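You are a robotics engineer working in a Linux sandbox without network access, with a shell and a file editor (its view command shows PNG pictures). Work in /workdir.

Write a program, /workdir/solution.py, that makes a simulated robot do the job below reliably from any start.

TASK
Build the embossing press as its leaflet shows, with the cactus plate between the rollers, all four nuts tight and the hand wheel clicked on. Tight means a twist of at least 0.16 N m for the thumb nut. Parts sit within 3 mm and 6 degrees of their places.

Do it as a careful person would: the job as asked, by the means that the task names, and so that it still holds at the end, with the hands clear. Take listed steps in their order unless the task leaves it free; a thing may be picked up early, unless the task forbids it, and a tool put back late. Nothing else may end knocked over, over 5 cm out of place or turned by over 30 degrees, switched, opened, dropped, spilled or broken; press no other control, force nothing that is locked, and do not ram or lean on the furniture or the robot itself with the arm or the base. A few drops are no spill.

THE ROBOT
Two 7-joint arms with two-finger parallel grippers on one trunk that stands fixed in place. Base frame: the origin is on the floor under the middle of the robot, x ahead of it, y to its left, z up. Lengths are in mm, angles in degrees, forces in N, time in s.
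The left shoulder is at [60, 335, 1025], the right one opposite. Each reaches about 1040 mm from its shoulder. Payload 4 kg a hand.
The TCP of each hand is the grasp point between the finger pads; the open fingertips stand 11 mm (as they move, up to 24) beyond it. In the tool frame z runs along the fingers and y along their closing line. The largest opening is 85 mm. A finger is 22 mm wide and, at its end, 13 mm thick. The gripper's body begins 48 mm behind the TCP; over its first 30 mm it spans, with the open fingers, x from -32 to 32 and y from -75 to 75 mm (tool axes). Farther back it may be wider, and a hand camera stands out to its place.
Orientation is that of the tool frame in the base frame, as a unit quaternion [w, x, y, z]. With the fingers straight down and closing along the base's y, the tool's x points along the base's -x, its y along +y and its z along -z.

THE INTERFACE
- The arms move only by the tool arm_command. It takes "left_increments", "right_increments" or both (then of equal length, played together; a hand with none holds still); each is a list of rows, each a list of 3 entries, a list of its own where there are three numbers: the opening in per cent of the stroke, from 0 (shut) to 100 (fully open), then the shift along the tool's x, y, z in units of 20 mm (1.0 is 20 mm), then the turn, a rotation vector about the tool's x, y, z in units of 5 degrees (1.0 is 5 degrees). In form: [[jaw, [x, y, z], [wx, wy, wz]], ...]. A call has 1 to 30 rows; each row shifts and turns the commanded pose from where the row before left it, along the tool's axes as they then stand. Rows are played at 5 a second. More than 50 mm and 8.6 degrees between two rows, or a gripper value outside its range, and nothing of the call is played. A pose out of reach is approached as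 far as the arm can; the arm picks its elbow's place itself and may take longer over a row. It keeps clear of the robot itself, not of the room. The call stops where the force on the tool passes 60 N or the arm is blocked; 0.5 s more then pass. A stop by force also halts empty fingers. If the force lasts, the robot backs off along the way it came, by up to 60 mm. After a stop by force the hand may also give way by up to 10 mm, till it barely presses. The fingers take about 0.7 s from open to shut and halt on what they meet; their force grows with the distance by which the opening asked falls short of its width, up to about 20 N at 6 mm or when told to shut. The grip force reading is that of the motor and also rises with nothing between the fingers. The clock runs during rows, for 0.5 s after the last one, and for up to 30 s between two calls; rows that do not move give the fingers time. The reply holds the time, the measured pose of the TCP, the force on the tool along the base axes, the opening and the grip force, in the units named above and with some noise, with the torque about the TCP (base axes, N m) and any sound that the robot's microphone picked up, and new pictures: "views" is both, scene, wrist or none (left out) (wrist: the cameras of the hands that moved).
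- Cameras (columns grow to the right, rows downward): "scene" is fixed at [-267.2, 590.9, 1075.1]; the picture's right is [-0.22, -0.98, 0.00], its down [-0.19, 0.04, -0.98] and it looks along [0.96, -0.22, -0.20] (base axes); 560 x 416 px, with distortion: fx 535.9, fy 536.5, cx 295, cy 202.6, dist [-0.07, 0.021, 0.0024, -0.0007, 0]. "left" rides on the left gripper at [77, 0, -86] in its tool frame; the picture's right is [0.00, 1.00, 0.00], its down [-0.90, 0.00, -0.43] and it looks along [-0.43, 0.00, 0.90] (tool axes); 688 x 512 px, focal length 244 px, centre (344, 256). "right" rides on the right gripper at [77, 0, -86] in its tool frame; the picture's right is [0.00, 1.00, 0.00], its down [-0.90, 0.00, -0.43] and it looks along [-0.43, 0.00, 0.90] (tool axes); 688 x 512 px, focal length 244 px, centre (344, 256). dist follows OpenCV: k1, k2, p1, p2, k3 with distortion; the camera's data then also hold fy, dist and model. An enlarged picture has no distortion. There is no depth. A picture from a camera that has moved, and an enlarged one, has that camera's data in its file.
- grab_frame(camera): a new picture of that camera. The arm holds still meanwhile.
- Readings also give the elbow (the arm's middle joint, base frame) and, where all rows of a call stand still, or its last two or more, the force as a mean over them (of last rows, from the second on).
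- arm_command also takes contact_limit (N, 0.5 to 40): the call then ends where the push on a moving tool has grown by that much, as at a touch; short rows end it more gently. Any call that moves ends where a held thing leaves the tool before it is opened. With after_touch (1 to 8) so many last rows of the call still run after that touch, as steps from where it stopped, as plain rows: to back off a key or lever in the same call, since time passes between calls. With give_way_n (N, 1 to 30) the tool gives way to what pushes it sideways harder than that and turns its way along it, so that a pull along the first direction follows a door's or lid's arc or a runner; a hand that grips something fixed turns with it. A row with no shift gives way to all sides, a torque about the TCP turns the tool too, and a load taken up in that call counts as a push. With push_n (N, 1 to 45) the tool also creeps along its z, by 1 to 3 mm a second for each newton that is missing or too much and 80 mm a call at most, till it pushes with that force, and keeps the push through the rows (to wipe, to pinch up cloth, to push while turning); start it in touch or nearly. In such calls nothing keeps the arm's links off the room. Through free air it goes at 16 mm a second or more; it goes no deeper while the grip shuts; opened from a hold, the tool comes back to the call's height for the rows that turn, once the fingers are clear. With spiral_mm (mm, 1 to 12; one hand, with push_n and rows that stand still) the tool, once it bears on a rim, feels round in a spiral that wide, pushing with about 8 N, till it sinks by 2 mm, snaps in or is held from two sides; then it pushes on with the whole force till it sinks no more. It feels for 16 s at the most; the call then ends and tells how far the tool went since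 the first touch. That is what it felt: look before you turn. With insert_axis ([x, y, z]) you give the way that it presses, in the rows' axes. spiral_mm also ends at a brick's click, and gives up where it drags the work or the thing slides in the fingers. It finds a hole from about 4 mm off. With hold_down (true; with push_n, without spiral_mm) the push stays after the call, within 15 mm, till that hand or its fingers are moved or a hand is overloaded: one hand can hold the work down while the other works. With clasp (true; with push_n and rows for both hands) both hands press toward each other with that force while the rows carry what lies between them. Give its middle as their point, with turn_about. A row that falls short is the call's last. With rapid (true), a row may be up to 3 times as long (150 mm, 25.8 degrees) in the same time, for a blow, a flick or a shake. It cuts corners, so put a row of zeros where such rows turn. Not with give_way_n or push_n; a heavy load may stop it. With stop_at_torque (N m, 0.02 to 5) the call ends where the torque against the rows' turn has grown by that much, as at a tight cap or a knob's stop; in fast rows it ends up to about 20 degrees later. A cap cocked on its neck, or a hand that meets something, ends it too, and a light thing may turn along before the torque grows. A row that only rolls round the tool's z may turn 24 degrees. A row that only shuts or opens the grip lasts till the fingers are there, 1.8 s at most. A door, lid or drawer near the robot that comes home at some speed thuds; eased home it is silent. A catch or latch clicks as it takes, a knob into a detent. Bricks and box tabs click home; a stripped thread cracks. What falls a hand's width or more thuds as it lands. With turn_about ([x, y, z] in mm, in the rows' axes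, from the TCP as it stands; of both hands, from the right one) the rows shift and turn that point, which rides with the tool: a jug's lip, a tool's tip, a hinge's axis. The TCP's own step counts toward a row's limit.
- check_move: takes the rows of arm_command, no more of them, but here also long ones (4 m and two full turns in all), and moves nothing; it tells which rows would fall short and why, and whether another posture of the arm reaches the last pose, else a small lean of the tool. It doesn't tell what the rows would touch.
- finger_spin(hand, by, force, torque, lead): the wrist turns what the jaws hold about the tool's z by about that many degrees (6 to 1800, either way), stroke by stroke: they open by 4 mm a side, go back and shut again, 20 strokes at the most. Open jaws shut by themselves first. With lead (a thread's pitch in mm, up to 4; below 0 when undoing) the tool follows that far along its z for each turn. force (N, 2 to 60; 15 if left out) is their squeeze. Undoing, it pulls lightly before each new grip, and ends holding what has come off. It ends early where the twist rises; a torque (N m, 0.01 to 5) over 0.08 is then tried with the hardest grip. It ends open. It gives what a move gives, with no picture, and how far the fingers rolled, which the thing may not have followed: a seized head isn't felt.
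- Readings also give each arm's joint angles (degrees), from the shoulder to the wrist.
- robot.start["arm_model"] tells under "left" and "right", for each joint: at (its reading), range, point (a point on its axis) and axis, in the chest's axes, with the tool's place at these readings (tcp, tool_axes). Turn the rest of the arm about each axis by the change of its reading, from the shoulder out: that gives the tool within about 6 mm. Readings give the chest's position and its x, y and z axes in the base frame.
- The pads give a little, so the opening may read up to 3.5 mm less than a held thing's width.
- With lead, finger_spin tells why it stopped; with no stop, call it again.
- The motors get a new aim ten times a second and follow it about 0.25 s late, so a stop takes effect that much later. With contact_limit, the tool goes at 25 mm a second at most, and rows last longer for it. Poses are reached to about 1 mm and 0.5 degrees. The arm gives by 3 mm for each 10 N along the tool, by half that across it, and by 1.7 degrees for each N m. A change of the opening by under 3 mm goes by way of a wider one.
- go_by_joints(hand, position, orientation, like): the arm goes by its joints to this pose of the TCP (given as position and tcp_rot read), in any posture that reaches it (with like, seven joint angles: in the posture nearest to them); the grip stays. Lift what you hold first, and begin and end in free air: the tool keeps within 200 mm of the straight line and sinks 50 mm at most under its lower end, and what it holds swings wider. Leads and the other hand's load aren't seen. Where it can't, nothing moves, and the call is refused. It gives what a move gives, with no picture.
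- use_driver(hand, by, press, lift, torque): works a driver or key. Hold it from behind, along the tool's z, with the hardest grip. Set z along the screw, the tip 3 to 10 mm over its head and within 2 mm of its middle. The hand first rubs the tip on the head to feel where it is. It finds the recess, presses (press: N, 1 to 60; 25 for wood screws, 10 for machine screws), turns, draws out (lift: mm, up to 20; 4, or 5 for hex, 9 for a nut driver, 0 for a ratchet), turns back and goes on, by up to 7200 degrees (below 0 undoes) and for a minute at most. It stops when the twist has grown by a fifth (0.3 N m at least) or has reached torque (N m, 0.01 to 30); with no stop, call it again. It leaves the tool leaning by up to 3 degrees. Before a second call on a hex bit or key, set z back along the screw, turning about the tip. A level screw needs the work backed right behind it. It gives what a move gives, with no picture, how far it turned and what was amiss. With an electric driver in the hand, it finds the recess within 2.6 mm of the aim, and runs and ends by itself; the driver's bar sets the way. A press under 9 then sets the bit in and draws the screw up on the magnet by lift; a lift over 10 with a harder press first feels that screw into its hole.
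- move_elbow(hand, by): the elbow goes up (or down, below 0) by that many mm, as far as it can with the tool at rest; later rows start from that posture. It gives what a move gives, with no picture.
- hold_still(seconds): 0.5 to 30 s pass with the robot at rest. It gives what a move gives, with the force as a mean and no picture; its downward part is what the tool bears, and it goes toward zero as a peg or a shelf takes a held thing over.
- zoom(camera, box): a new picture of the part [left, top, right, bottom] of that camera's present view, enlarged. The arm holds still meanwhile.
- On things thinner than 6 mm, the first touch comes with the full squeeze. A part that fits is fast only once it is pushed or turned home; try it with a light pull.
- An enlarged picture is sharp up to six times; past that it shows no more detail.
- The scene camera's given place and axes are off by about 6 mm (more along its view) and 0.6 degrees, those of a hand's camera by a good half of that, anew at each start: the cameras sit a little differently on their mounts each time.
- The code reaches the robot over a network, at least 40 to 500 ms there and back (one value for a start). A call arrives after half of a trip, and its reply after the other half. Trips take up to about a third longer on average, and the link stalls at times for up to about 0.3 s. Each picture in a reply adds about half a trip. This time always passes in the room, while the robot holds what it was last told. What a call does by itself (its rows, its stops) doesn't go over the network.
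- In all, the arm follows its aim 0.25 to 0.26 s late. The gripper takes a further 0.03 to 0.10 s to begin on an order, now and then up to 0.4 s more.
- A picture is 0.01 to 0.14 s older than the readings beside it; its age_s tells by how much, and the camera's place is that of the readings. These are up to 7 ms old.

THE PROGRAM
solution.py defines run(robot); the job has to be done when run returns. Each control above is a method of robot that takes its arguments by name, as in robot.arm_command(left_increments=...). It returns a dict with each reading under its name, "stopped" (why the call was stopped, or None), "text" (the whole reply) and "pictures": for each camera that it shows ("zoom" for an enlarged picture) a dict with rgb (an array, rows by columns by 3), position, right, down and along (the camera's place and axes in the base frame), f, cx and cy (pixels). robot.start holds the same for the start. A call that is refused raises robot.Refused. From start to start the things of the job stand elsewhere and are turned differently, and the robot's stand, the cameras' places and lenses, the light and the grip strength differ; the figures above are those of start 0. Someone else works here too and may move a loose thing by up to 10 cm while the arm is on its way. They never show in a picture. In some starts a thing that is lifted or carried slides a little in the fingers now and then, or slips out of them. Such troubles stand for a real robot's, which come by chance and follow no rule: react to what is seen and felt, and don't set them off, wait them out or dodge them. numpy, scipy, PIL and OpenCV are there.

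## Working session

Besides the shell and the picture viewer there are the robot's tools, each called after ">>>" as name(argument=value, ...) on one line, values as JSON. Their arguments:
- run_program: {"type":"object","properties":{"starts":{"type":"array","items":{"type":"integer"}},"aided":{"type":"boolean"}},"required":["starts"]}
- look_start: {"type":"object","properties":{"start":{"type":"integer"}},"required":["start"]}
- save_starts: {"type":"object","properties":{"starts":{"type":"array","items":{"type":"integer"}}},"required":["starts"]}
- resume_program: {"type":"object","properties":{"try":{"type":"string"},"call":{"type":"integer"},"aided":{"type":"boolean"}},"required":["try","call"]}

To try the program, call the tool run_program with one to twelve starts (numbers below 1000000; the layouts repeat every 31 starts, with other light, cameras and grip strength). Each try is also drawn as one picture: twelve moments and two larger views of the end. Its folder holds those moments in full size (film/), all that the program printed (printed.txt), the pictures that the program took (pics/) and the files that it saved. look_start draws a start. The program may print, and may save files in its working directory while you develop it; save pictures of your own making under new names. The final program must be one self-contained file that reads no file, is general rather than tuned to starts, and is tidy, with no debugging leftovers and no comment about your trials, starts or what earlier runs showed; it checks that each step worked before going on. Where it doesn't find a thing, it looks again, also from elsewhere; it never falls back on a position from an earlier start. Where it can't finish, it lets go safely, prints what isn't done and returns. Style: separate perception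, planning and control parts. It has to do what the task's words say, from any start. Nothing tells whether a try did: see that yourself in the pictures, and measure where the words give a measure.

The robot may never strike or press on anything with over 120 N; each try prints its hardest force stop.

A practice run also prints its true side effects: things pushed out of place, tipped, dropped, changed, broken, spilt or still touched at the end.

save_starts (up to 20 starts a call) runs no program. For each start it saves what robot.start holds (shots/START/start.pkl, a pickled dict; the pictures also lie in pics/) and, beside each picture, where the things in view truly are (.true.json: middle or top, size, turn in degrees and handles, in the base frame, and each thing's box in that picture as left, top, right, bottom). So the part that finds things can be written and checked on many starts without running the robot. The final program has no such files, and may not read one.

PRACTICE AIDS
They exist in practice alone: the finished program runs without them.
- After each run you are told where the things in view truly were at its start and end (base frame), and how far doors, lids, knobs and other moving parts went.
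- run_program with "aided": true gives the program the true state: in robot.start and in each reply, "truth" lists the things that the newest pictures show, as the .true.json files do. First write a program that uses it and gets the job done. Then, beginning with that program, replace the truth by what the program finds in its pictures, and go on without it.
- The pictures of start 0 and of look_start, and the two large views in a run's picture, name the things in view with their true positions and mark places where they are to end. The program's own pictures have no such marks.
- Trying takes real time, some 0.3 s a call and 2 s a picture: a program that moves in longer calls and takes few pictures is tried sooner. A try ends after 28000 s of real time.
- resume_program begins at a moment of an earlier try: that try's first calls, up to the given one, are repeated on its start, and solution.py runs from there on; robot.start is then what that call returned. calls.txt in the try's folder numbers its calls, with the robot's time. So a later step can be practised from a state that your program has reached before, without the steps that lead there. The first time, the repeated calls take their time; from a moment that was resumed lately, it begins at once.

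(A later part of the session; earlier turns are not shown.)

```bash
cd /workdir; python3 dev/s.py 027_start143 'table|plate' 200 | awk '$1>=345' | grep -v "^[0-9]* press" | cut -c1-170 | head -90; grep "SEAT.*table" runs/027_start143/log.txt | tail -6
```

```text
345 in hand [0.5 -1.4 -0.3 0.3 -0.8 0.6] 0.92 106
349 in hand [0 0 0.1 -0.2 -0.1 -0] 0.91 104
351 inserted 0.63 [1.6 -2.6 -0.6 -0.5 0 0.1] [-0.49 -0.64  0.2 ]
352 in hand [0 0 -0.1 -0.1 -0.1 -0] 0.88 105
352 to go 0.68
356 SEAT right feed table [-0.1 0.1 0.2 -0.2 0.4 -0.6] 0.92 129
356 STEP left feed table 356
360 inspected [293.4 -66.4 3.1 -29.7 -0.1 179.9] 0.96
360 TRANSFER left [0 0 -18.7 0 0 0] [293.4 -66.4 21.8 150.3 0.1 -179.9] [-58 0 64.7 0 0 180] [ 0.  0. 30.] 70 70 6.99
362 hover [292.8 -67.5 3.5 -30.2 -0.6 -180] 0.95 129 (1.33, 0.66)
368 in hand [0.3 -1.4 -0.4 0.5 0 -0.2] 0.95 105
371 DEVDROP feed table [75.6 15.7 122.3 58.3 -0.3 179.7]
372 PRINT left feed table: dev drop: left the hand
372 STEP left feed table 372
381 SEAT lower back block [-0.1 0.2 -0.1 -0.7 0.6 -0.8] 0.88 41
381 SEAT lower back block [0.7 1.5 0.8 -1.8 2.3 0] 0.65 14
381 SEAT lower back block [-0.3 0.6 0.1 0.1 0.3 -0.7] 0.73 10
381 SEAT lower front block [-0.1 -0.3 -0.1 0.3 -0.7 0] 0.52 9
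381 SEAT lower front block [0.8 0 0.1 -1.5 -0.3 -0] 0.85 25
381 SEAT lower front block [0.7 0.1 0 -0.9 0.2 0.3] 0.80 18
381 SEAT steel roller [0 0.6 0.2 -0.5 0 0.4] 0.91 49
381 SEAT steel roller [0.1 1 1 0.4 0 2] 0.75 59
381 SEAT steel roller [-0.5 -0.2 0.3 0.4 0 -0.9] 0.81 50
381 SEAT upper back block [0 -0.5 -0.2 -0.6 0.4 0] 0.94 97
381 SEAT upper back block [0 -1 1.7 -0.5 0 -0] 0.88 85
381 SEAT upper back block [-0.4 -0.1 0.3 0.2 0.2 -0.6] 0.89 73
381 SEAT upper front block [-0.4 -0.2 0.5 -0.8 0.1 0.4] 0.92 84
381 SEAT upper front block [-0.3 -0.6 1 -0.2 -0.1 -0.1] 0.88 98
381 SEAT upper front block [-1.5 -0.5 0.1 -0.4 0.7 -0.3] 0.91 84
381 SEAT right feed table [-1.8 1.3 -0.8 1.1 -2.8 -4.3] 0.46 117
381 SEAT right feed table [-1.1 -0.6 -0.6 0.6 0.9 -3.4] 0.42 91
381 SEAT right feed table [-1.2 1.2 0.1 0.6 -2.5 -2.4] 0.34 126
381 DOUBT right feed table
410 inspected [155.3 15.7 3.1 -85.3 -0.1 -0.1] 0.94
410 STAGING feed table left [0 0 -11.1 -90 0 0] [155.3 15.7 14.2 4.7 0.1 179.9] [203 -42 14.1 30 0 180] 85.4 21.50
412 hover [155.8 17.4 3.5 -85.3 -0.1 -0.3] 0.92 138 (1.86, 0.21)
418 in hand [-1.4 -0.7 -0.4 0.1 0 -0.1] 0.82 116
419 DEVDROP feed table [189.1 -21.5 33.3 -68.3 0 179.9]
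420 PRINT left feed table: dev drop: left the hand
420 STEP left feed table 420
428 SEAT lower back block [0 0 0 0 0 0] 0 0
428 SEAT lower back block [1 0.2 0 0.9 -1 -1] 0.85 39
428 SEAT lower back block [0 0.7 0.1 -0.1 -0.1 -0.2] 0.39 2
428 SEAT lower front block [-0.4 -0.1 0 -0.2 -0.1 0] 0.40 2
428 SEAT lower front block [0.6 -1.4 0.5 2.6 0.6 -1] 0.76 13
428 SEAT lower front block [0.1 0.4 0 0.8 0.8 0.8] 0.88 24
428 SEAT steel roller [0.2 1.4 0.4 -0.1 0 -2.4] 0.79 74
428 SEAT steel roller [0.1 0.7 0.5 -0.1 0 0.6] 0.91 48
428 SEAT steel roller [0.2 0.3 0.8 0.3 0 0] 0.80 58
428 SEAT upper back block [0.5 -0.4 0.7 -0.1 0.1 -0.3] 0.92 57
428 SEAT upper back block [0.4 -0.2 0.8 -0.1 0.1 0.5] 0.91 87
428 SEAT upper back block [0.2 -0.5 1.4 0.9 0.4 0.6] 0.85 92
428 SEAT upper front block [-0.1 -0.5 0.1 0.1 0.9 -0.6] 0.91 56
428 SEAT upper front block [0.2 -0.4 0.4 0.6 -0.6 0.6] 0.89 88
428 SEAT upper front block [0 -0.1 0.5 0.5 0.4 0.4] 0.89 88
428 SEAT right feed table [-1 0.8 1.5 -1.6 0.9 -0.9] 0.43 124
428 SEAT right feed table [0.5 1.8 0.2 -1 2.4 -2.1] 0.31 93
428 SEAT right feed table [-0.5 -2.6 0.8 3.7 1.8 -2] 0.47 118
428 DOUBT right feed table
436 inspected [128.2 -7.9 9.3 -9.1 8.4 -0.9] 0.88
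436 STEP right feed table 436
441 inspected [129.8 -9.1 9.6 -8.9 8.4 -1] 0.92
441 TRANSFER left [-7 0 -15.7 0 0 0] [125.3 -8.2 26.2 -8.9 8.4 179] [65 0 61.7 180 0 180] [ 0.  0. 30.] 70 70 12.10
443 hover [129.6 -7.7 9.6 -8.6 8.5 -1] 0.89 56 (1.44, 0.31)
449 in hand [0.3 -1.2 -0.1 0.6 -0.1 -0.4] 0.92 105
452 in hand [0 -0.2 0.3 -0.1 -0.1 -0] 0.95 104
454 inserted 0.56 [1.4 -0.8 -0.6 0.1 -0.1 -0] [ 0.43 -0.42  0.1 ]
455 in hand [0 0 0.1 0.1 -0.1 -0.1] 0.95 104
455 to go 0.49
459 SEAT right feed table [0.6 0.4 -0.2 -0.1 -1.1 0.3] 0.91 126
459 STEP left feed table 459
463 inspected [203.6 -5.6 3.3 -95.5 0.3 0.2] 0.86
463 TRANSFER left [0 0 -18.7 0 0 0] [203.5 -5.7 22 84.5 -0.3 179.8] [-58 0 64.7 0 0 180] [ 0.  0. 30.] 70 70 5.27
465 hover [203.4 -5.7 3.1 -95.2 -0.1 0.1] 0.92 129 (0.32, 0.53)
471 in hand [0.6 -1.4 -0.8 1.1 -0.2 -0.2] 0.89 105
474 DEVDROP feed table [78 21.2 121.2 44.8 0.2 179.6]
475 PRINT left feed table: dev drop: left the hand
475 STEP left feed table 475
488 SEAT lower back block [0.3 0.3 -0.1 -0.7 0.5 -1] 0.86 43
488 SEAT lower back block [0.3 0.5 0.7 -2.9 0.6 -0.6] 0.65 18
488 SEAT lower back block [0.1 0.5 0 0.1 0 -0.1] 0.75 11
488 SEAT lower front block [0.4 0.6 -0.1 -0.3 0.3 -0.2] 0.53 4
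488 SEAT lower front block [0.7 -0.1 0 -1.3 -1 0.6] 0.81 39
488 SEAT lower front block [-0.3 -0.2 0.1 -0.7 0 0.5] 0.78 13
488 SEAT steel roller [0.2 0.8 0.2 -0.6 0 0.9] 0.88 49
488 SEAT steel roller [0.5 0.6 -0.4 -0.6 0 -1] 0.75 68
488 SEAT steel roller [-0.2 -0.2 0.6 0.3 0 -1] 0.84 47
488 SEAT upper back block [0.6 0.1 0.1 -0.4 -0.3 0.1] 0.94 98
488 SEAT upper back block [0.9 0.3 0.2 -0.4 -0.8 0.2] 0.79 94
488 SEAT upper back block [-0.7 0 -0.2 0 0.3 -0.5] 0.89 74
SEAT right feed table [0.0 0.8 0.1 0.0 -0.0 0.4] 0.35279336042892556 8
SEAT right feed table [1.4 0.1 0.2 -0.3 -0.6 -0.8] 0.6499173888581972 44
SEAT right feed table [-0.0 0.5 -0.0 1.1 0.5 1.0] 0.49297930885528984 9
SEAT left feed table [-0.0 0.6 0.3 3.5 -0.4 0.2] 0.6387578392440861 33
SEAT left feed table [-1.3 0.9 -0.7 1.3 -1.0 -2.5] 0.8048121753307301 37
SEAT left feed table [0.6 -0.4 0.3 0.5 -0.3 0.7] 0.8324254092491971 34
```

```bash
cd /workdir && wc -l src/*.py && ls dev && cat dev/ed.py && cat dev/build.py
```

```text
   224 src/00_geometry.py
   268 src/10_models.py
   260 src/20_view.py
   514 src/30_scene.py
   252 src/40_planning.py
   472 src/50_grips.py
   153 src/60_arm.py
   201 src/65_lookout.py
   418 src/70_job.py
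  2762 total
base.py
build.py
cal12.pkl
drops.py
dropstat.py
ed.py
evalplan.py
evalscene.py
frames.pkl
grips.py
l.sh
lib.py
log.py
map.py
meas.py
ov.py
plan.py
refused.py
resume.py
s.py
sheet.py
stress.py
v.py
why.py
why2.py
zs.py
def sub(f,a,b,n=1):
    f='/workdir/src/'+f if '/' not in f else f
    s=open(f).read(); assert a in s,(f,a); open(f,'w').write(s.replace(a,b) if n==0 else s.replace(a,b,n))
def span(f,a,b,new):
    f='/workdir/src/'+f
    s=open(f).read(); i=s.index(a); j=len(s) if b is None else s.index(b,i); open(f,'w').write(s[:i]+new+s[j:])
G,M,V,S,P,R,A,L,J='00_geometry.py 10_models.py 20_view.py 30_scene.py 40_planning.py 50_grips.py 60_arm.py 65_lookout.py 70_job.py'.split()
import glob,sys,re
src=''.join(open(f).read() for f in sorted(glob.glob('/workdir/src/*.py')))
if sys.argv[1:]==['final']:
    src=''.join(l for l in src.splitlines(True) if not l.lstrip().startswith('note('))
else:
    for f in sys.argv[1:]: src+='\n\n'+open(f).read()
    src+=open('/workdir/dev/log.py').read()
open('/workdir/solution.py','w').write(src); compile(src,'solution.py','exec'); print(len(src.splitlines()),'lines')
```

```bash
cd /workdir && cat src/70_job.py
```

```text
# ======================================================================================
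# Control: handling the parts
# ======================================================================================

DRAG_PUSH = 4


class Handler:
    """Takes things up, carries them and lays them down."""

    def __init__(self, lookout):
        self.lookout, self.scene = lookout, lookout.scene

    def carry(self, arm, goal):
        if not arm.travel(goal, self.lookout.obstacles()):
            raise Trouble(f"the {arm.side} arm finds no clear way")

    def reach(self, thing, transfer):
        """Brings the open fingers round a thing, by a last look from just over it. Gives its pose in the tool's axes."""
        arm, stance, kind = transfer.arm, transfer.take, thing.kind
        self.lookout.engage(arm)
        self.carry(arm, stance.tool @ shift(z=-APPROACH))
        seen = self.scene.recheck(thing, arm.zoom(around(thing, 15)))
        note("hover", show(seen.place), seen.support, seen.count, difference(seen.place, thing.place))
        if seen.support < 0.55 * thing.score:
            raise Trouble(f"the {kind.name} is no longer where it was")
        planned = kind.nearest(seen.place, thing.place) @ inverse(thing.place) @ stance.tool
        spare = height_over_bench(planned, hand_boxes(transfer.width)) - BENCH_GAP
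        tool = moved(planned, -spare * Z) if spare < 1 else planned
        arm.opening, arm.way_out = stance.opening, tool @ shift(z=-APPROACH)
        arm.play([arm.way_out] * 2 + [arm.way_out @ shift(z=8)])
        entry = tool @ shift(z=stance.lead)
        if not arm.move(entry, 4, contact_limit=6) and (inverse(arm.measured) @ entry)[2, 3] > 2.5:
            raise Trouble(f"the fingers met something on their way to the {kind.name}")
        if stance.lead:
            arm.shut_at_depth(transfer.width)
        return inverse(tool) @ planned @ transfer.hold

    def take(self, thing, transfer):
        arm, kind = transfer.arm, thing.kind
        arm.misses.append(transfer.take.tool)
        hold = self.reach(thing, transfer)
        arm.set_fingers(transfer.width - 10)
        if arm.gap > transfer.width - 4.5:
            arm.set_fingers(0)
        arm.load = Load(kind, hold, transfer.width, transfer.leave.opening)
        if not arm.holding:
            arm.load = None
            arm.set_fingers(transfer.take.opening)
            raise Trouble(f"the fingers didn't close on the {kind.name}")
        self.scene.things.remove(thing)
        arm.way_out = moved(arm.aim, transfer.lift)
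        if not arm.move(arm.way_out, 6):
            raise Trouble(f"the {kind.name} didn't come up")
        arm.way_out = None
        arm.misses.pop()

    def check_hold(self, arm, slack, points=np.zeros((0, 3))):
        """Finds how the held thing sits in the hand, by a view that also takes in the points.

        Gives the view, or None if the thing doesn't sit as it should.
        """
        load = arm.load
        if not arm.holding:
            raise Trouble(f"the {load.kind.name} has left the hand")
        view = arm.zoom(np.vstack([around(Thing(load.kind, arm.aim @ load.hold), 12), points]))
        tool = view.pose @ inverse(arm.mount)
        found = find_in_hand(load.kind.shape, tool, load.hold, view, slack, self.scene.solids())
        note("in hand", show(inverse(tool @ load.hold) @ found.place), found.support, found.count)
        if found.support < 0.35 and found.count > 20:
            return None
        load.hold = inverse(tool) @ load.kind.nearest(found.place, tool @ load.hold)
        return view

    def require_hold(self, arm, slack, points=np.zeros((0, 3))):
        view = self.check_hold(arm, slack, points)
        if view is None:
            raise Trouble(f"the {arm.load.kind.name} doesn't sit in the hand as it should")
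        return view

    def let_go(self, arm):
        opening, arm.load = arm.load.opening, None
        arm.set_fingers(opening)
        arm.way_out = arm.aim @ shift(z=-APPROACH)
        self.withdraw(arm)

    def withdraw(self, arm):
        """Takes the hand back the way it came in."""
        way_out, arm.way_out = arm.way_out, None
        if way_out is not None:
            arm.move(way_out, 8)
        if not arm.load and arm.opening < FULL_GAP:
            arm.set_fingers(FULL_GAP)

    def lay(self, arm, place):
        """Lowers the held thing to a place on the bench till it touches, and lets go."""
        kind = arm.load.kind
        self.carry(arm, moved(place, LIFT * Z) @ inverse(arm.load.hold))
        self.check_hold(arm, CARRIED)
        arm.way_out, tool = arm.aim, place @ inverse(arm.load.hold)
        near, beyond = moved(tool, 5 * Z), moved(tool, -3 * Z)
        arm.play(interpolate(arm.aim, near, 5) + interpolate(near, beyond, 1.5), contact_limit=3)
        if not arm.holding:
            raise Trouble(f"the {kind.name} has left the hand")
        self.scene.things.append(Thing(kind, moved(place, -kind.lowest(place) * Z), Scene.GOOD, 1.0))
        self.let_go(arm)

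    def relay(self, thing, transfer):
        """Moves a thing to another place on the bench."""
        note("STAGING", thing.kind.name, transfer.arm.side, show(inverse(transfer.hold)), show(transfer.take.tool), show(transfer.leave.tool), transfer.take.opening, transfer.cost)
        self.take(thing, transfer)
        self.check_hold(transfer.arm, JUST_TAKEN)
        self.lay(transfer.arm, transfer.place)

    def drag(self, thing, drag):
        """Draws a thing along the bench under the shut fingertips."""
        arm = drag.arm
        note("DRAG", thing.kind.name, arm.side, show(drag.tool), drag.way)
        self.lookout.engage(arm)
        arm.set_fingers(0)
        self.carry(arm, moved(drag.tool, LIFT * Z))
        arm.way_out, near = arm.aim, moved(drag.tool, 7 * Z)
        arm.play(interpolate(arm.aim, near, 5) + interpolate(near, moved(near, -11 * Z), 1), contact_limit=3)
        start = arm.aim
        if start[2, 3] < near[2, 3]:
            arm.move(moved(start, drag.way), 3, push_n=DRAG_PUSH, insert_axis=(-Z @ start[:3, :3]).tolist())
            note("dragged", arm.measured[:3, 3] - start[:3, 3], arm.force)
            thing.place = moved(thing.place, (arm.measured - start)[:3, 3] * [1, 1, 0])
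        arm.aim, arm.way_out = arm.measured, moved(arm.measured, LIFT * Z)
        self.withdraw(arm)


# ======================================================================================
# Control: fitting a part into the press
# ======================================================================================

NUT_PITCH = 1.0
NUT_TORQUE = 0.3
NUT_THREAD = 5.5
WHEEL_PUSH = 14


class Fitter:
    """Takes a step's part up, brings it home and makes it fast."""

    def __init__(self, handler):
        self.handler, self.scene = handler, handler.scene

    def align(self, arm, step, seat):
        """Brings the held part in line with its seat, by pictures that show both it and the frame."""
        load, goal = arm.load, moved(seat, -step.standoff * step.way)
        for _ in range(3):
            view = self.handler.require_hold(arm, CARRIED, PRESS_TOP)
            offset = self.scene.press_offset(view, [(step.kind.shape, arm.aim @ load.hold)])
            arm.aim = between(arm.aim, inverse(offset) @ arm.aim, 0.9)
            distance, degrees = difference(arm.aim @ load.hold, goal)
            if not arm.move(goal @ inverse(load.hold), 5, contact_limit=6):
                raise Trouble(f"the {step.kind.name} met something before its seat")
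            if distance < 3.5 and degrees < 2.5:
                return

    @staticmethod
    def to_go(arm, step):
        """How far the held part is from its seat, along its way in."""
        return (step.seat - arm.measured @ arm.load.hold)[:3, 3] @ step.way

    def insert(self, arm, step, seat):
        """Moves the aligned part in till it bears on something, and feels for the way in if that is too early."""
        home, poses = seat @ inverse(arm.load.hold), [arm.aim]
        for distance, stride in ((step.entry + 2, 5), (max(step.entry - 5, 3), 2), (3, 5), (-2.5, 1.5)):
            if distance < (home - poses[-1])[:3, 3] @ step.way:
                poses += interpolate(poses[-1], moved(home, -distance * step.way), stride)
        arm.play(poses[1:], contact_limit=6)
        note("inserted", self.to_go(arm, step), show(inverse(home) @ arm.measured), arm.force)
        if self.to_go(arm, step) > {NUT: NUT_THREAD + 1.5, WHEEL: 9}.get(step.kind, 2.5) and arm.holding:
            arm.feel_in(step.way, 2.5 if step.kind is WHEEL else 4)
            note("spiralled", self.to_go(arm, step), show(inverse(home) @ arm.measured), arm.force)

    def is_home(self, arm, step):
        self.handler.require_hold(arm, CARRIED, PRESS_TOP)
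        note("to go", self.to_go(arm, step))
        return self.to_go(arm, step) < 3

    @staticmethod
    def run_down(arm, travel):
        """Turns a nut down its stud till it takes the torque; tells whether it did so after about that travel."""
        rolled, due = 0, 360 * travel / NUT_PITCH
        for _ in range(6):
            rolled += arm.spin(by=1800, torque=NUT_TORQUE, lead=NUT_PITCH)
            if "twist" in arm.stopped:
                rolled += arm.spin(by=60, torque=NUT_TORQUE, lead=NUT_PITCH)
                note("spun", rolled, due)
                if "twist" in arm.stopped or rolled > 0.9 * due:
                    return rolled > 0.5 * due
        return False

    def screw_on(self, arm, step):
        """Screws the held nut tight. If it doesn't take its thread, it is turned back and stays in the hand."""
        if not self.is_home(arm, replace(step, seat=moved(step.seat, NUT_THREAD * Z))):
            return False
        if self.run_down(arm, NUT_THREAD):
            return True
        arm.spin(by=-900, lead=-NUT_PITCH)
        arm.set_fingers(0)
        return False

    def tighten(self, step, nut, transfer):
        """Goes on with a nut that has been let go part of the way down its stud."""
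        self.handler.reach(nut, transfer)
        if self.run_down(transfer.arm, nut.position[2] - step.seat[2, 3] - 1.5):
            self.scene.things.remove(nut)
            self.scene.seated[step] = Thing(NUT, step.seat)
        self.handler.withdraw(transfer.arm)

    def click_on(self, arm, step):
        """Pushes the wheel on till its catch is heard to snap."""
        if "snap" not in arm.sounds and arm.holding and self.to_go(arm, step) < 11:
            arm.move(moved(arm.aim, (self.to_go(arm, step) + 4) * step.way), 0.8, contact_limit=WHEEL_PUSH)
        note("pushed", self.to_go(arm, step), arm.sounds)
        return "snap" in arm.sounds and self.is_home(arm, step)

    def install(self, step, thing, transfer):
        """Takes a part up, puts it in its seat and lets go; tells whether a look from there shows it seated."""
        arm, handler = transfer.arm, self.handler
        finish = {NUT: self.screw_on, WHEEL: self.click_on}.get(step.kind, self.is_home)
        note("TRANSFER", arm.side, show(inverse(transfer.hold)), show(transfer.take.tool), show(transfer.leave.tool), transfer.lift, transfer.take.opening, transfer.leave.opening, transfer.cost)
        handler.take(thing, transfer)
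        handler.require_hold(arm, JUST_TAKEN)
        handler.carry(arm, moved(transfer.place, -step.standoff * step.way) @ inverse(arm.load.hold))
        for _ in range(3):
            self.align(arm, step, transfer.place)
            arm.way_out, arm.sounds = arm.aim, ""
            self.insert(arm, step, transfer.place)
            if finish(arm, step):
                handler.let_go(arm)
                self.scene.seated[step] = part = Thing(step.kind, step.seat)
                return self.scene.shows_seated(step, arm.zoom(np.vstack([around(part, 5), PRESS_TOP])))
            handler.withdraw(arm)
        raise Trouble(f"the {step.kind.name} doesn't go in")

    def slide_home(self, thing, transfer):
        """Slides a part that has shifted in the press back to its seat."""
        arm = transfer.arm
        home = transfer.place @ inverse(self.handler.reach(thing, transfer))
        arm.set_fingers(0)
        arm.move(moved(home, (arm.aim - home)[2, 3] * Z), 1.0, contact_limit=12)
        arm.set_fingers(transfer.leave.opening)
        self.handler.withdraw(arm)


# ======================================================================================
# Control: the job
# ======================================================================================

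class Builder:
    """Works through the leaflet's steps, and sorts out what goes wrong on the way."""

    ATTEMPTS = 12

    def __init__(self, robot):
        self.lookout = Lookout(robot)
        self.scene, self.arms = self.lookout.scene, self.lookout.arms
        self.planner = Planner(self.scene, self.arms)
        self.handler = Handler(self.lookout)
        self.fitter = Fitter(self.handler)
        self.unconfirmed = set()

    def audit(self, steps):
        """Checks that the steps' parts are in their seats. One that is found lying elsewhere is to be fitted again."""
        self.unconfirmed -= set(steps)
        for step in self.lookout.missing_from_press(steps):
            part = self.scene.seated.pop(step)
            note("DOUBT", step.name)
            stray = self.lookout.hunt(step.kind, part.position)
            stray = stray and self.lookout.inspect(stray)
            if not stray or stray.score < Scene.GOOD or stray.is_at(step.seat, 4, 7):
                self.scene.things = [thing for thing in self.scene.things if thing is not stray]
                self.scene.seated[step] = part
                self.unconfirmed |= set() if stray and stray.is_at(step.seat, 4, 7) else {step}

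    def free_hand(self, arm):
        """Ends a move that went wrong: what is still held is laid down, and what has dropped is looked for."""
        load, point = arm.load, arm.measured[:3, 3]
        if load and not arm.holding:
            arm.load, arm.opening = None, load.opening
        self.handler.withdraw(arm)
        if arm.load:
            stance = self.planner.put_down(arm)
            if stance is None:
                raise Trouble(f"there is no place to lay the {load.kind.name}")
            load.opening = stance.opening
            self.handler.lay(arm, stance.tool @ load.hold)
        elif load:
            self.lookout.hunt(load.kind, point)
            if length(point[:2]) < 220:
                self.audit(list(self.scene.seated))

    def make_room(self, thing, others):
        """Moves the first of the other things that can be moved out of a thing's way; tells whether one could."""
        for other in others:
            other = other in self.scene.things and self.lookout.inspect(other)
            transfer = other and self.planner.aside(other, thing)
            if transfer:
                self.handler.relay(other, transfer)
                return True
        return False

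    def draw_out(self, thing):
        """Drags a thing off its edge or out of a tight place; tells whether there was a way to."""
        drag = thing.is_on_edge and self.planner.tip_over(thing) or self.planner.drag(thing)
        if drag:
            self.handler.drag(thing, drag)
        return bool(drag)

    def attempt(self, step):
        """Does the next thing that brings a step nearer."""
        kind = step.kind
        if min((thing.failures for thing in self.scene.all(kind)), default=3) in (3, 7):
            self.lookout.hunt(kind, self.arms[0].aim[:3, 3])
        if not self.scene.all(kind):
            raise Trouble(f"no {kind.name} can be found")
        wanted = self.planner.choose(kind)
        point = wanted.position.copy()
        thing = self.lookout.inspect(wanted)
        if thing is None:
            self.lookout.hunt(kind, point)
            return
        thing.failures += 1
        if kind is NUT and thing.is_at(step.seat, NUT_THREAD + 2, 7) and thing.failures % 2:
            transfer = self.planner.spin(step, thing)
            if transfer:
                self.fitter.tighten(step, thing, transfer)
            return
        hindrance = self.planner.hindrance(thing)
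        if hindrance and thing.failures < 5 and self.make_room(thing, [hindrance]) or thing not in self.scene.things:
            return
        if (thing.is_on_edge or thing.failures % 4 == 0) and self.draw_out(thing):
            return
        transfer, to_seat = self.planner.toward_seat(step, thing)
        if to_seat:
            if not self.fitter.install(step, thing, transfer):
                self.audit([step])
        elif transfer:
            self.handler.relay(thing, transfer)
        elif not self.make_room(thing, self.planner.neighbours(thing)) and not self.draw_out(thing):
            raise Trouble(f"the {kind.name} can't be taken hold of")

    def centre_plate(self):
        """The plate lies loose between the rollers. It is slid back if the later steps have shifted it."""
        step = next(step for step in STEPS if step.kind is PLATE)
        for _ in range(4):
            try:
                self.handler.withdraw(self.arms[0])
                plate = self.scene.measure_seated(step, self.lookout.press_views())
                if plate.is_at(step.seat, 1.8, 2):
                    return
                transfer = self.planner.slide(step, plate)
                if transfer:
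                    self.fitter.slide_home(plate, transfer)
            except Trouble as trouble:
                print(f"{step.name}: {trouble}")
        self.unconfirmed.add(step)

    def open_steps(self):
        return [step for step in STEPS if step not in self.scene.seated]

    def work(self):
        """Goes on till every part is seated or a step has used up its attempts."""
        attempts = collections.Counter()
        while self.open_steps() and attempts[step := self.open_steps()[0]] < self.ATTEMPTS:
            attempts[step] += 1
            note("STEP", step.name, dump(self))
            try:
                for arm in self.arms:
                    self.free_hand(arm)
                if step is self.open_steps()[0]:
                    self.attempt(step)
                if not self.open_steps():
                    self.audit(STEPS)
            except Trouble as trouble:
                print(f"{step.name}: {trouble}")

    def stand_down(self):
        """Empties the hands and takes them away from the bench."""
        for action, arm in itertools.product((self.free_hand, self.free_hand, self.lookout.park), self.arms):
            try:
                action(arm)
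            except Trouble as trouble:
                print(trouble)

    def build(self):
        try:
            self.lookout.find_press()
            self.lookout.survey()
        except Trouble as trouble:
            print(trouble)
        else:
            self.work()
            if not self.open_steps():
                self.centre_plate()
            self.stand_down()

    def report(self):
        for step in STEPS:
            if step not in self.scene.seated:
                print(f"Not done: {step.name}")
            elif step in self.unconfirmed:
                print(f"Fitted, but not seen in its seat: {step.name}")
        if not self.open_steps() and not self.unconfirmed:
            print("The press is built.")


def run(robot):
    builder = Builder(robot)
    builder.build()
    builder.report()
```

```bash
cd /workdir && cat src/50_grips.py
```

```text
# ======================================================================================
# Planning: grips and transfers
# ======================================================================================

APPROACH = 42.0
BENCH_GAP = 0.5
FIRM_AREA = 55


@dataclass
class Grips:
    """All grips on a kind of thing: the tool's pose in the thing's axes, the width held, a cost, whether
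    the pads cover enough of it to push it home, and which grip is the shallowest from the same way."""
    tools: np.ndarray
    widths: np.ndarray
    costs: np.ndarray
    firm: np.ndarray
    shallowest: np.ndarray


def approaches(kind, pinch):
    """Yields the distinct ways to come at a pair of faces, as the tool's axes at a point between them."""
    axis, met = np.eye(3)[pinch.axis], set()
    half_turns = [same for same in kind.symmetries if np.allclose(same @ same, np.eye(4))
                  and np.allclose(abs(same), np.eye(4))]
    for degrees, sign, offset in itertools.product(np.arange(0, 360, 7.5), SIGNS, pinch.offsets):
        fingers = rotation(degrees * axis) @ np.roll(axis, 1)
        way = pose(offset, np.array([np.cross(sign * axis, fingers), sign * axis, fingers]).T)
        key = min(tuple((same @ way).round(3).flat) for same in half_turns)
        if key not in met:
            met.add(key)
            yield way


@functools.cache
def grips_on(kind):
    """A grip costs more the less of the faces the pads cover and the farther they are from the middle."""
    found = []
    for pinch in kind.pinches:
        face = np.array(list(itertools.product(*[np.arange(low + 0.5, high) if high > low else [0.0]
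                                                 for low, high in pinch.spans])))
        ample = min(len(face), 22 * min(high - low for low, high in pinch.spans if high > low), 330)
        for way in approaches(kind, pinch):
            across, _, along = apply(inverse(way), face).T
            body = apply(inverse(way), kind.shape.cloud)
            deepest = body[abs(body[:, 0]) < 34, 2].min() + fingertip(pinch.width) + 44
            first = len(found)
            for bite in np.arange(pinch.least_bite, min(deepest, 12.5)):
                pad = (abs(across) < 11) & (along < bite) & (along > bite - 36)
                if pad.sum() >= 16 and (pad & (abs(across) < 9) & (along < bite - 1.5)).sum() >= 8:
                    firm = pad.sum() >= min(FIRM_AREA, 0.6 * ample)
                    cost = (12 * max(0, np.log(ample / pad.sum())) + 0.5 * abs(face[pad].mean(0) @ way[:3, 0])
                            + 0.05 * abs(bite - 5) + 15 * (pinch is not kind.pinches[0]) + 15 * (not firm))
                    found.append((way @ shift(z=bite - fingertip(pinch.width)), pinch.width, cost, firm, first))
    return Grips(*(np.array(column) for column in zip(*found)))


def clear_of_bench(tools, widths):
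    """For a stack of tool poses, whether the hand stays above the bench while it holds these widths and lets go."""
    clear = np.zeros(len(tools), bool)
    for width in set(widths):
        own = widths == width
        for boxes, gap in ((hand_boxes(width)[:10], BENCH_GAP), (hand_boxes(width)[10:], 8),
                           (hand_boxes(min(width + 9, FULL_GAP))[:10], BENCH_GAP)):
            own[own] = height_over_bench(tools[own], boxes) > gap
        clear |= own
    return clear


@dataclass
class Stance:
    """A hand at a thing: the tool's pose, the opening with which it comes or goes, and a cost.

    The open hand goes in farther by the lead, where its fingertips have to be at their full depth early.
    """
    tool: np.ndarray
    opening: float
    cost: float
    lead: float = 0.0


class Stances:
    """For each grip on a thing at a place, how well an arm can stand there with it.

    The hand takes the thing up from there along the way out, or leaves it there after bringing it in.
    A thing that lies askew to the place, to be turned by the shutting fingers, is given as points.
    """

    def __init__(self, arm, kind, place, obstacles, way_out=LIFT * Z, allowed=True, grips=None, spinning=False, askew=None):
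        self.arm, self.grips, self.way_out = arm, grips or grips_on(kind), way_out
        self.spinning, self.askew = spinning, askew is not None and Obstacles([askew])
        self.places = kind.squared(place) @ kind.symmetries
        self.obstacles = obstacles.near(place[:3, 3], 330)
        self.known, self.open_ways = {}, {}
        downward = -self.grips.tools[:, :3, 2] @ self.places[:, 2, :3].T
        grips, places = np.nonzero((downward > (0.998 if spinning else 0.42)) & np.reshape(allowed, (-1, 1)))
        tools = self.places[places] @ self.grips.tools[grips]
        clear = clear_of_bench(tools, self.grips.widths[grips])
        tools, grips, places = tools[clear], grips[clear], places[clear]
        self.above_bench = np.isin(np.arange(len(downward)), grips)
        posture = Posture(arm.shoulder, tools)
        spare = np.minimum(posture.spare, Posture(arm.shoulder, pose(tools[:, :3, 3] + way_out, tools[:, :3, :3])).spare)
        cost = (0.5 * angle(tools[:, :3, 2], -Z) + 1.5 * np.maximum(0, 8 - spare)
                + abs(posture.roll) / (6 if spinning else 40))
        for miss in arm.misses:
            nearness = np.exp(-np.square(tools[:, :3, 3] - miss[:3, 3]).sum(1) / 25 ** 2)
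            cost += 30 * nearness * (abs(tools[:, :3, 1] @ miss[:3, 1]) > 0.97)
        self.costs = np.full(downward.shape, np.inf)
        self.costs[grips, places] = np.where(spare > 0, cost, np.inf)
        self.least = self.costs.min(1)

    def room(self, stance, width, limit):
        """The least clearance of the hand at the thing, on its way out with it and on its way without."""
        tool, opening = stance.tool, stance.opening
        checks = [(tool @ shift(z=stance.lead), opening), (tool, width)]
        checks += [(tool @ shift(z=-APPROACH * share), opening) for share in (0.3, 0.65, 1)]
        checks += [(moved(tool, self.way_out * share), width) for share in (0.3, 0.65, 1)]
        checks += [(tool @ turn(Z, a), opening) for a in range(30, 360, 30) if self.spinning]
        for place, gap in checks:
            limit = self.obstacles.clearance(place, hand_boxes(gap), limit)
            if limit < 1:
                break
        return limit

    def straddling(self, tool, width, cost):
        """The narrowest stance, if any, in which the askew thing passes between the pads.

        The more of their width bears on it, the better they turn it.
        """
        points = apply(inverse(tool), self.askew.points)
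        across, sideways, _ = points[(points[:, 2] < fingertip(width) - 2) & (abs(points[:, 0]) < 11)].T
        if len(across) and np.ptp(across) > 7 and np.ptp(sideways) > width - 3:
            for opening in np.minimum(width + np.array([12, 20, 28, 40, 52, 64]), FULL_GAP):
                lead, boxes = fingertip(width) - fingertip(opening), hand_boxes(opening)
                entry = tool @ shift(z=lead)
                if self.askew.clearance(entry, boxes, 3) >= 3 and height_over_bench(entry, boxes) > 0:
                    return [Stance(tool, opening, cost + 26 - np.ptp(across), lead)]
        return []

    def stance(self, tool, width, cost):
        """The stance at a tool pose with the opening that serves best, or None if the hand has no room."""
        square = [Stance(tool, min(width + spare, FULL_GAP), cost + penalty) for spare, penalty in ((9, 4), (16, 0))]
        found = []
        for stance in self.straddling(tool, width, cost) if self.askew else square:
            room = self.room(stance, width, 5.0)
            if room < 1 or arm_room(self.arm, Posture(self.arm.shoulder, tool).joints) < 15:
                break
            found.append(replace(stance, cost=stance.cost + 3 * (5 - room)))
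        return cheapest(found)

    def is_open(self, grip, k):
        """Whether the hand has room for the shallowest grip that comes the same way as this one."""
        grip = self.grips.shallowest[grip]
        if (grip, k) not in self.open_ways:
            boxes = hand_boxes(min(self.grips.widths[grip] + 9, FULL_GAP))
            self.open_ways[grip, k] = self.obstacles.clearance(self.places[k] @ self.grips.tools[grip], boxes, 1) > 0
        return self.open_ways[grip, k]

    def best(self, grip):
        """The best clear stance with one of the grips, or None."""
        if grip not in self.known:
            found = None
            for k in self.costs[grip].argsort()[:14]:
                if self.costs[grip, k] < (found.cost if found else np.inf) and self.is_open(grip, k):
                    tool = self.places[k] @ self.grips.tools[grip]
                    found = cheapest([found, self.stance(tool, self.grips.widths[grip], self.costs[grip, k])])
            self.known[grip] = found
        return self.known[grip]

    def usable(self, allowed, most=80):
        """Which of the allowed grips have a clear stance, as far as the cheapest ones go."""
        usable, costs = np.zeros(len(self.least), bool), np.where(allowed, self.grips.costs + self.least, np.inf)
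        for grip in costs.argsort()[:1500]:
            if usable.sum() == most or np.isinf(costs[grip]):
                break
            usable[grip] = self.best(grip) is not None
        return usable


def cheapest(options):
    return min(filter(None, options), key=lambda option: option.cost, default=None)


@dataclass
class Transfer:
    """How an arm takes a thing from one place to another. hold is the thing's pose in the tool's axes."""
    arm: object
    hold: np.ndarray
    width: float
    take: Stance
    lift: np.ndarray
    leave: Stance
    firm: bool
    cost: float

    @property
    def place(self):
        return self.leave.tool @ self.hold


def plan_transfer(takes, leaves, bound=np.inf):
    """The best transfer by a grip that serves at both places and costs less than the bound, or None."""
    grips, best = takes.grips, None
    least = grips.costs + takes.least + leaves.least
    for tried, grip in enumerate(least.argsort()[:900]):
        if least[grip] >= bound - 2 or best and tried > 120:
            break
        take = takes.best(grip)
        leave = take and leaves.best(grip)
        if leave and grips.costs[grip] + take.cost + leave.cost < bound:
            bound = grips.costs[grip] + take.cost + leave.cost
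            best = Transfer(takes.arm, inverse(grips.tools[grip]), grips.widths[grip], take, takes.way_out, leave,
                            grips.firm[grip], bound)
    return best


@dataclass
class Load:
    """A thing in the hand: its pose in the tool's axes, the width held and the opening that frees it."""
    kind: Kind
    hold: np.ndarray
    width: float
    opening: float

    @property
    def grips(self):
        return Grips(inverse(self.hold)[None], np.array([self.width]), np.zeros(1), np.ones(1, bool), np.zeros(1, int))


def places_on(spot, kind, up, obstacles):
    """Poses in which a thing lies on a spot with one of its axes up, and clear of other things."""
    for degrees in range(0, 360, 360 if kind.round_axis is not None and kind.round_axis @ up else 30):
        axes = rotation(degrees * Z) @ upright(up)
        place = pose(spot - kind.lowest(pose(axes=axes)) * Z, axes)
        if obstacles.clearance(place, [held_box(kind, np.eye(4))], 3) > 2:
            yield place


@dataclass
class Drag:
    """How an arm sets its shut fingertips on a thing, at a pose of the tool, and draws it along a way."""
    arm: object
    tool: np.ndarray
    way: np.ndarray
    cost: float


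@functools.cache
def touches():
    """Tool poses in which the shut fingertips bear on a level face at the origin."""
    leans = [0 * Z] + [tilt * level(a) for tilt in (15, 30, 45) for a in range(0, 360, 30)]
    axes = np.array([rotation(lean) @ pointing(-Z, level(a)) for lean in leans for a in range(0, 360, 30)])
    tips = np.clip(-4 * axes[:, 2], -1, 1) * (11, 8, 0) + fingertip(0) * Z
    return pose(-np.einsum("ijk,ik->ij", axes, tips), axes)


def open_ways(thing, obstacles):
    """The level moves that a thing can make over the bench without meeting more than it already touches."""
    def room(way):
        return obstacles.clearance(moved(thing.place, way), [held_box(thing.kind, np.eye(4))], 3)

    enough = room(0 * Z) - 1
    for direction in map(level, range(0, 360, 15)):
        for distance in range(10, 100, 10):
            x, y, _ = thing.position + distance * direction
            if room(distance * direction) < enough or y < BENCH_FRONT + 40 or x < min(thing.position[0], -380):
                break
            if distance % 30 == 0:
                yield distance * direction


def drawing_touches(thing, way):
    """Tool poses that bear on a thing at its middle, or at a point that leads along a way."""
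    tools, cloud = [], thing.cloud
    for point in apply(thing.place, thing.kind.pinches[0].offsets):
        ahead = (point - thing.position) * [1, 1, 0]
        if length(ahead) < 5 or angle(unit(ahead), unit(way)) < 50:
            point[2] = cloud[np.linalg.norm((cloud - point)[:, :2], axis=1) < 7, 2].max()
            tools.append(pose(point) @ touches())
    return np.vstack(tools)


def tipping_touches(bar, way):
    """Tool poses that bear with the fingertips' trailing edge just ahead of the middle of a bar that is on edge."""
    ahead = unit(way)
    tools = pose(bar.position + 2 * ahead + 8 * Z, rotation(heading(way) * Z)) @ touches()
    return tools[(abs(tools[:, :3, 0] @ ahead) > 0.8) & (tools[:, :3, 2] @ ahead > 0.2)]


def plan_drag(arm, tools, way, obstacles):
    """The best drag along a way from one of the tool poses, or None."""
    def room(tool):
        checks = [(moved(tool, share * way), 0) for share in (0, 0.33, 0.67, 1)]
        checks += [(moved(tool, LIFT * Z), 0), (moved(tool, way + LIFT * Z), FULL_GAP)]
        return min(obstacles.clearance(place, hand_boxes(gap), 6) for place, gap in checks)

    postures = [Posture(arm.shoulder, pose(offset) @ tools) for offset in (0 * Z, LIFT * Z, way, way + LIFT * Z)]
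    spare = np.min([posture.spare for posture in postures], 0)
    costs = 0.5 * angle(tools[:, :3, 2], -Z) + 1.5 * np.maximum(0, 8 - spare) + abs(postures[0].roll) / 40
    usable = np.nonzero((spare > 0) & (height_over_bench(tools, hand_boxes(0)) > 2))[0]
    for k in usable[costs[usable].argsort()][:600]:
        if obstacles.clearance(tools[k], hand_boxes(0), 3) > 2 and room(tools[k]) > 2:
            if min(arm_room(arm, posture.joints[k]) for posture in postures) > 15:
                return Drag(arm, tools[k], way, costs[k])
    return None


class Planner:
    """Chooses which thing is to be moved next for a step, and how. The first of the arms builds the press."""

    # Where the fingers would meet the bench before the thing does, it is let go so far above it.
    CLEARANCES = (0, 4, 9)
    # Where a thing can't be gripped squarely, the fingers shut on it rolled and turned by one of these.
    SKEWS = [(roll, yaw) for rolls in ((0, 8, -8), (14, -14), (21, -21)) for size in (0, 15, 30, 45)
             for roll in rolls for yaw in sorted({size, -size})][1:]

    def __init__(self, scene, arms):
        self.scene, self.arms = scene, arms

    def obstacles(self, without=()):
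        return Obstacles(self.scene.clouds(without))

    def choose(self, kind):
        """The loose thing of a kind that is to be tried first."""
        return min(self.scene.all(kind), key=lambda thing: (
            1000 * thing.failures + self.arms[0].distance(thing.position) - 300 * thing.score))

    def hindrance(self, thing):
        """The topmost of the loose parts that lie on a thing, or else one that lies on the press, or None."""
        others = self.scene.loose_parts(but=thing)
        above = [other for other in others if other.lies_on(thing)]
        above = above or [other for other in others if (abs(other.position[:2]) < (90, 55)).all() and other.score > Scene.GOOD]
        return max(above, key=lambda other: other.position[2], default=None)

    def neighbours(self, thing):
        """The loose parts that may be in the way of a hand at the thing, the nearest first."""
        def gap(other):
            return np.linalg.norm(other.cloud - thing.position, axis=1).min() - thing.kind.radius

        return sorted((other for other in self.scene.loose_parts(but=thing) if gap(other) < 25), key=gap)

    def spots(self, thing, away_from=None):
        """Free spots for a thing, the handiest first."""
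        def cost(spot):
            point, room = spot
            main, other = (arm.distance(point) for arm in self.arms)
            crowding = 5 * max(0, 150 - length(point - away_from.position)) if away_from else 0
            return (2 * max(0, thing.kind.radius + 30 - room) + max(0, main - 660) + 0.3 * max(0, other - 800)
                    + 0.05 * length(point - thing.position) + crowding)

        spots = self.scene.free_spots(min(thing.kind.radius, 45) + 4, [thing])
        return [point for point, _ in sorted(spots, key=cost)[:6]]

    def takes(self, thing):
        """Yields the arms' stances at a thing: the square ones, then those for each of the skews that changes it."""
        obstacles, lift = self.obstacles([thing]), lift_for(thing, Obstacles(self.scene.solid_clouds([thing])))
        yield [Stances(arm, thing.kind, thing.place, obstacles, lift) for arm in self.arms]
        lengthwise = thing.place[:3, np.ptp(thing.kind.shape.corners, axis=0).argmax()]
        for roll, yaw in self.SKEWS:
            place = pose(thing.position, rotation(yaw * Z) @ rotation(roll * lengthwise) @ thing.place[:3, :3])
            levelled = Thing(thing.kind, place).face[2] > thing.face[2]
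            if not thing.is_at(place, 1, 4) and (not roll or levelled or thing.kind is CAP_BAR and abs(roll) < 15):
                yield [Stances(arm, thing.kind, place, obstacles, lift, askew=thing.cloud) for arm in self.arms]

    def seats(self, step, thing):
        """The stances in which a step's part can be brought home."""
        grips, spinning = grips_on(step.kind), step.kind is NUT
        allowed = grips.widths == step.kind.pinches[0].width
        if spinning:
            allowed &= abs(grips.tools[:, :2, 3]).max(1) < 2
        return Stances(self.arms[0], step.kind, step.seat, self.obstacles([thing]), -step.standoff * step.way, allowed,
                       spinning=spinning)

    def fitting(self, kind, up, clearance):
        """The grips with which a thing can be laid down with one of its axes up, as far as the bench goes."""
        nothing = Obstacles([])
        return Stances(self.arms[0], kind, next(places_on(clearance * Z, kind, up, nothing)), nothing).above_bench

    def staging(self, thing, takes, seats=None, away_from=None):
        """A transfer that lays a thing on a free spot, or None.

        Given stances at its seat, it is laid so that it can go on from there with a firm grip. Failing
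        that, it is laid the right way up, or else on a side from which it can be set the right way up.
        """
        kind, obstacles, spots = thing.kind, self.obstacles([thing]), self.spots(thing, away_from)
        sides = dict.fromkeys(tuple(up) for up, _ in kind.rests)
        goals = [(Z, seats)] * bool(seats) + [(np.array(up), None) for up in sides]
        for (up, onward), clearance in itertools.product(goals, self.CLEARANCES):
            fitting, righting = self.fitting(kind, up, clearance), self.fitting(kind, Z, clearance)
            fitting &= (fitting & righting).any()
            usable = [(take, grips) for take in takes for grips in [take.usable(fitting)] if grips.any()]
            if not usable:
                continue
            onward_grips = onward.usable(righting & onward.grips.firm) if onward else righting
            for spot in spots:
                best = None
                for (take, grips), place in itertools.product(usable, places_on(spot + clearance * Z, kind, up, obstacles)):
                    leaves = Stances(take.arm, kind, place, obstacles, allowed=grips)
                    transfer = plan_transfer(take, leaves, best.cost if best else np.inf)
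                    if transfer:
                        retakes = Stances(self.arms[0], kind, moved(place, -clearance * Z), obstacles, allowed=onward_grips)
                        then = plan_transfer(retakes, onward or retakes)
                        extra = then and then.cost / 2 + 20 * (take.arm is not self.arms[0])
                        best = cheapest([best, then and replace(transfer, cost=transfer.cost + extra)])
                if best:
                    return best
        return None

    def aside(self, thing, away_from):
        """A transfer that takes a thing out of another's way, or None."""
        return next(filter(None, (self.staging(thing, takes, away_from=away_from) for takes in self.takes(thing))), None)

    def toward_seat(self, step, thing):
        """A transfer of a step's part and whether it ends in the seat, rather than on the bench; or None and False."""
        seats = self.seats(step, thing)
        for k, takes in enumerate(self.takes(thing)):
            direct = plan_transfer(takes[0], seats) if k == 0 else None
            staging = None if direct and direct.firm else self.staging(thing, takes, seats)
            if staging or direct:
                return staging or direct, not staging
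        return None, False

    def drag(self, thing):
        """A drag that brings a thing to where it is easy to take hold of, or up onto what it leans on; or None."""
        def effort(way):
            takes = [Stances(arm, thing.kind, moved(thing.place, way), obstacles) for arm in self.arms]
            return 0.2 * length(way) + min((take.grips.costs[grip] + take.best(grip).cost for take in takes
                                            for grip in np.nonzero(take.usable(True, 5))[0]), default=np.inf)

        if thing.kind.lowest(thing.place) > 18:
            return None
        obstacles = self.obstacles([thing])
        rated = [(effort(way), way) for way in open_ways(thing, obstacles.near(thing.position, 250))]
        ways = [way for cost, way in sorted(rated, key=lambda pair: pair[0]) if cost < np.inf]
        if angle(thing.face, Z) > 12:
            ways.append(-28 * unit(thing.face * [1, 1, 0]))
        return self.first_drag(thing, ways, drawing_touches, obstacles)

    def tip_over(self, bar):
        """A drag that tips a bar from its edge onto its face, toward the side with more room; or None."""
        def room(way):
            return obstacles.clearance(moved(bar.place, 0.7 * way), [held_box(bar.kind, np.eye(4))], 40)

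        obstacles, across = self.obstacles([bar]), 24 * level(heading(bar.place[:3, 2]))
        return self.first_drag(bar, sorted([across, -across], key=room, reverse=True), tipping_touches, obstacles)

    def first_drag(self, thing, ways, touching, obstacles):
        drags = (cheapest(plan_drag(arm, touching(thing, way), way, obstacles) for arm in self.arms) for way in ways)
        return next(filter(None, drags), None)

    def slide(self, step, thing):
        """A transfer that slides a part, which is in the press but has shifted, back to its seat; or None."""
        arm, obstacles = self.arms[0], self.obstacles([thing])
        return plan_transfer(*(Stances(arm, step.kind, place, obstacles, 0 * Z) for place in (thing.place, step.seat)))

    def spin(self, step, nut):
        """A transfer that goes nowhere, for turning a nut that sits on its stud; or None."""
        stances = self.seats(replace(step, seat=nut.place), nut)
        return plan_transfer(stances, stances)

    def put_down(self, arm):
        """A stance in which an arm can lay what it holds on a free spot, or None."""
        load, obstacles = arm.load, self.obstacles()
        spots = self.spots(Thing(load.kind, arm.aim @ load.hold))
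        for (up, _), clearance, spot in itertools.product(load.kind.rests, self.CLEARANCES, spots):
            stance = cheapest(Stances(arm, load.kind, place, obstacles, grips=load.grips).best(0)
                              for place in places_on(spot + clearance * Z, load.kind, up, obstacles))
            if stance:
                return stance
        return None
```

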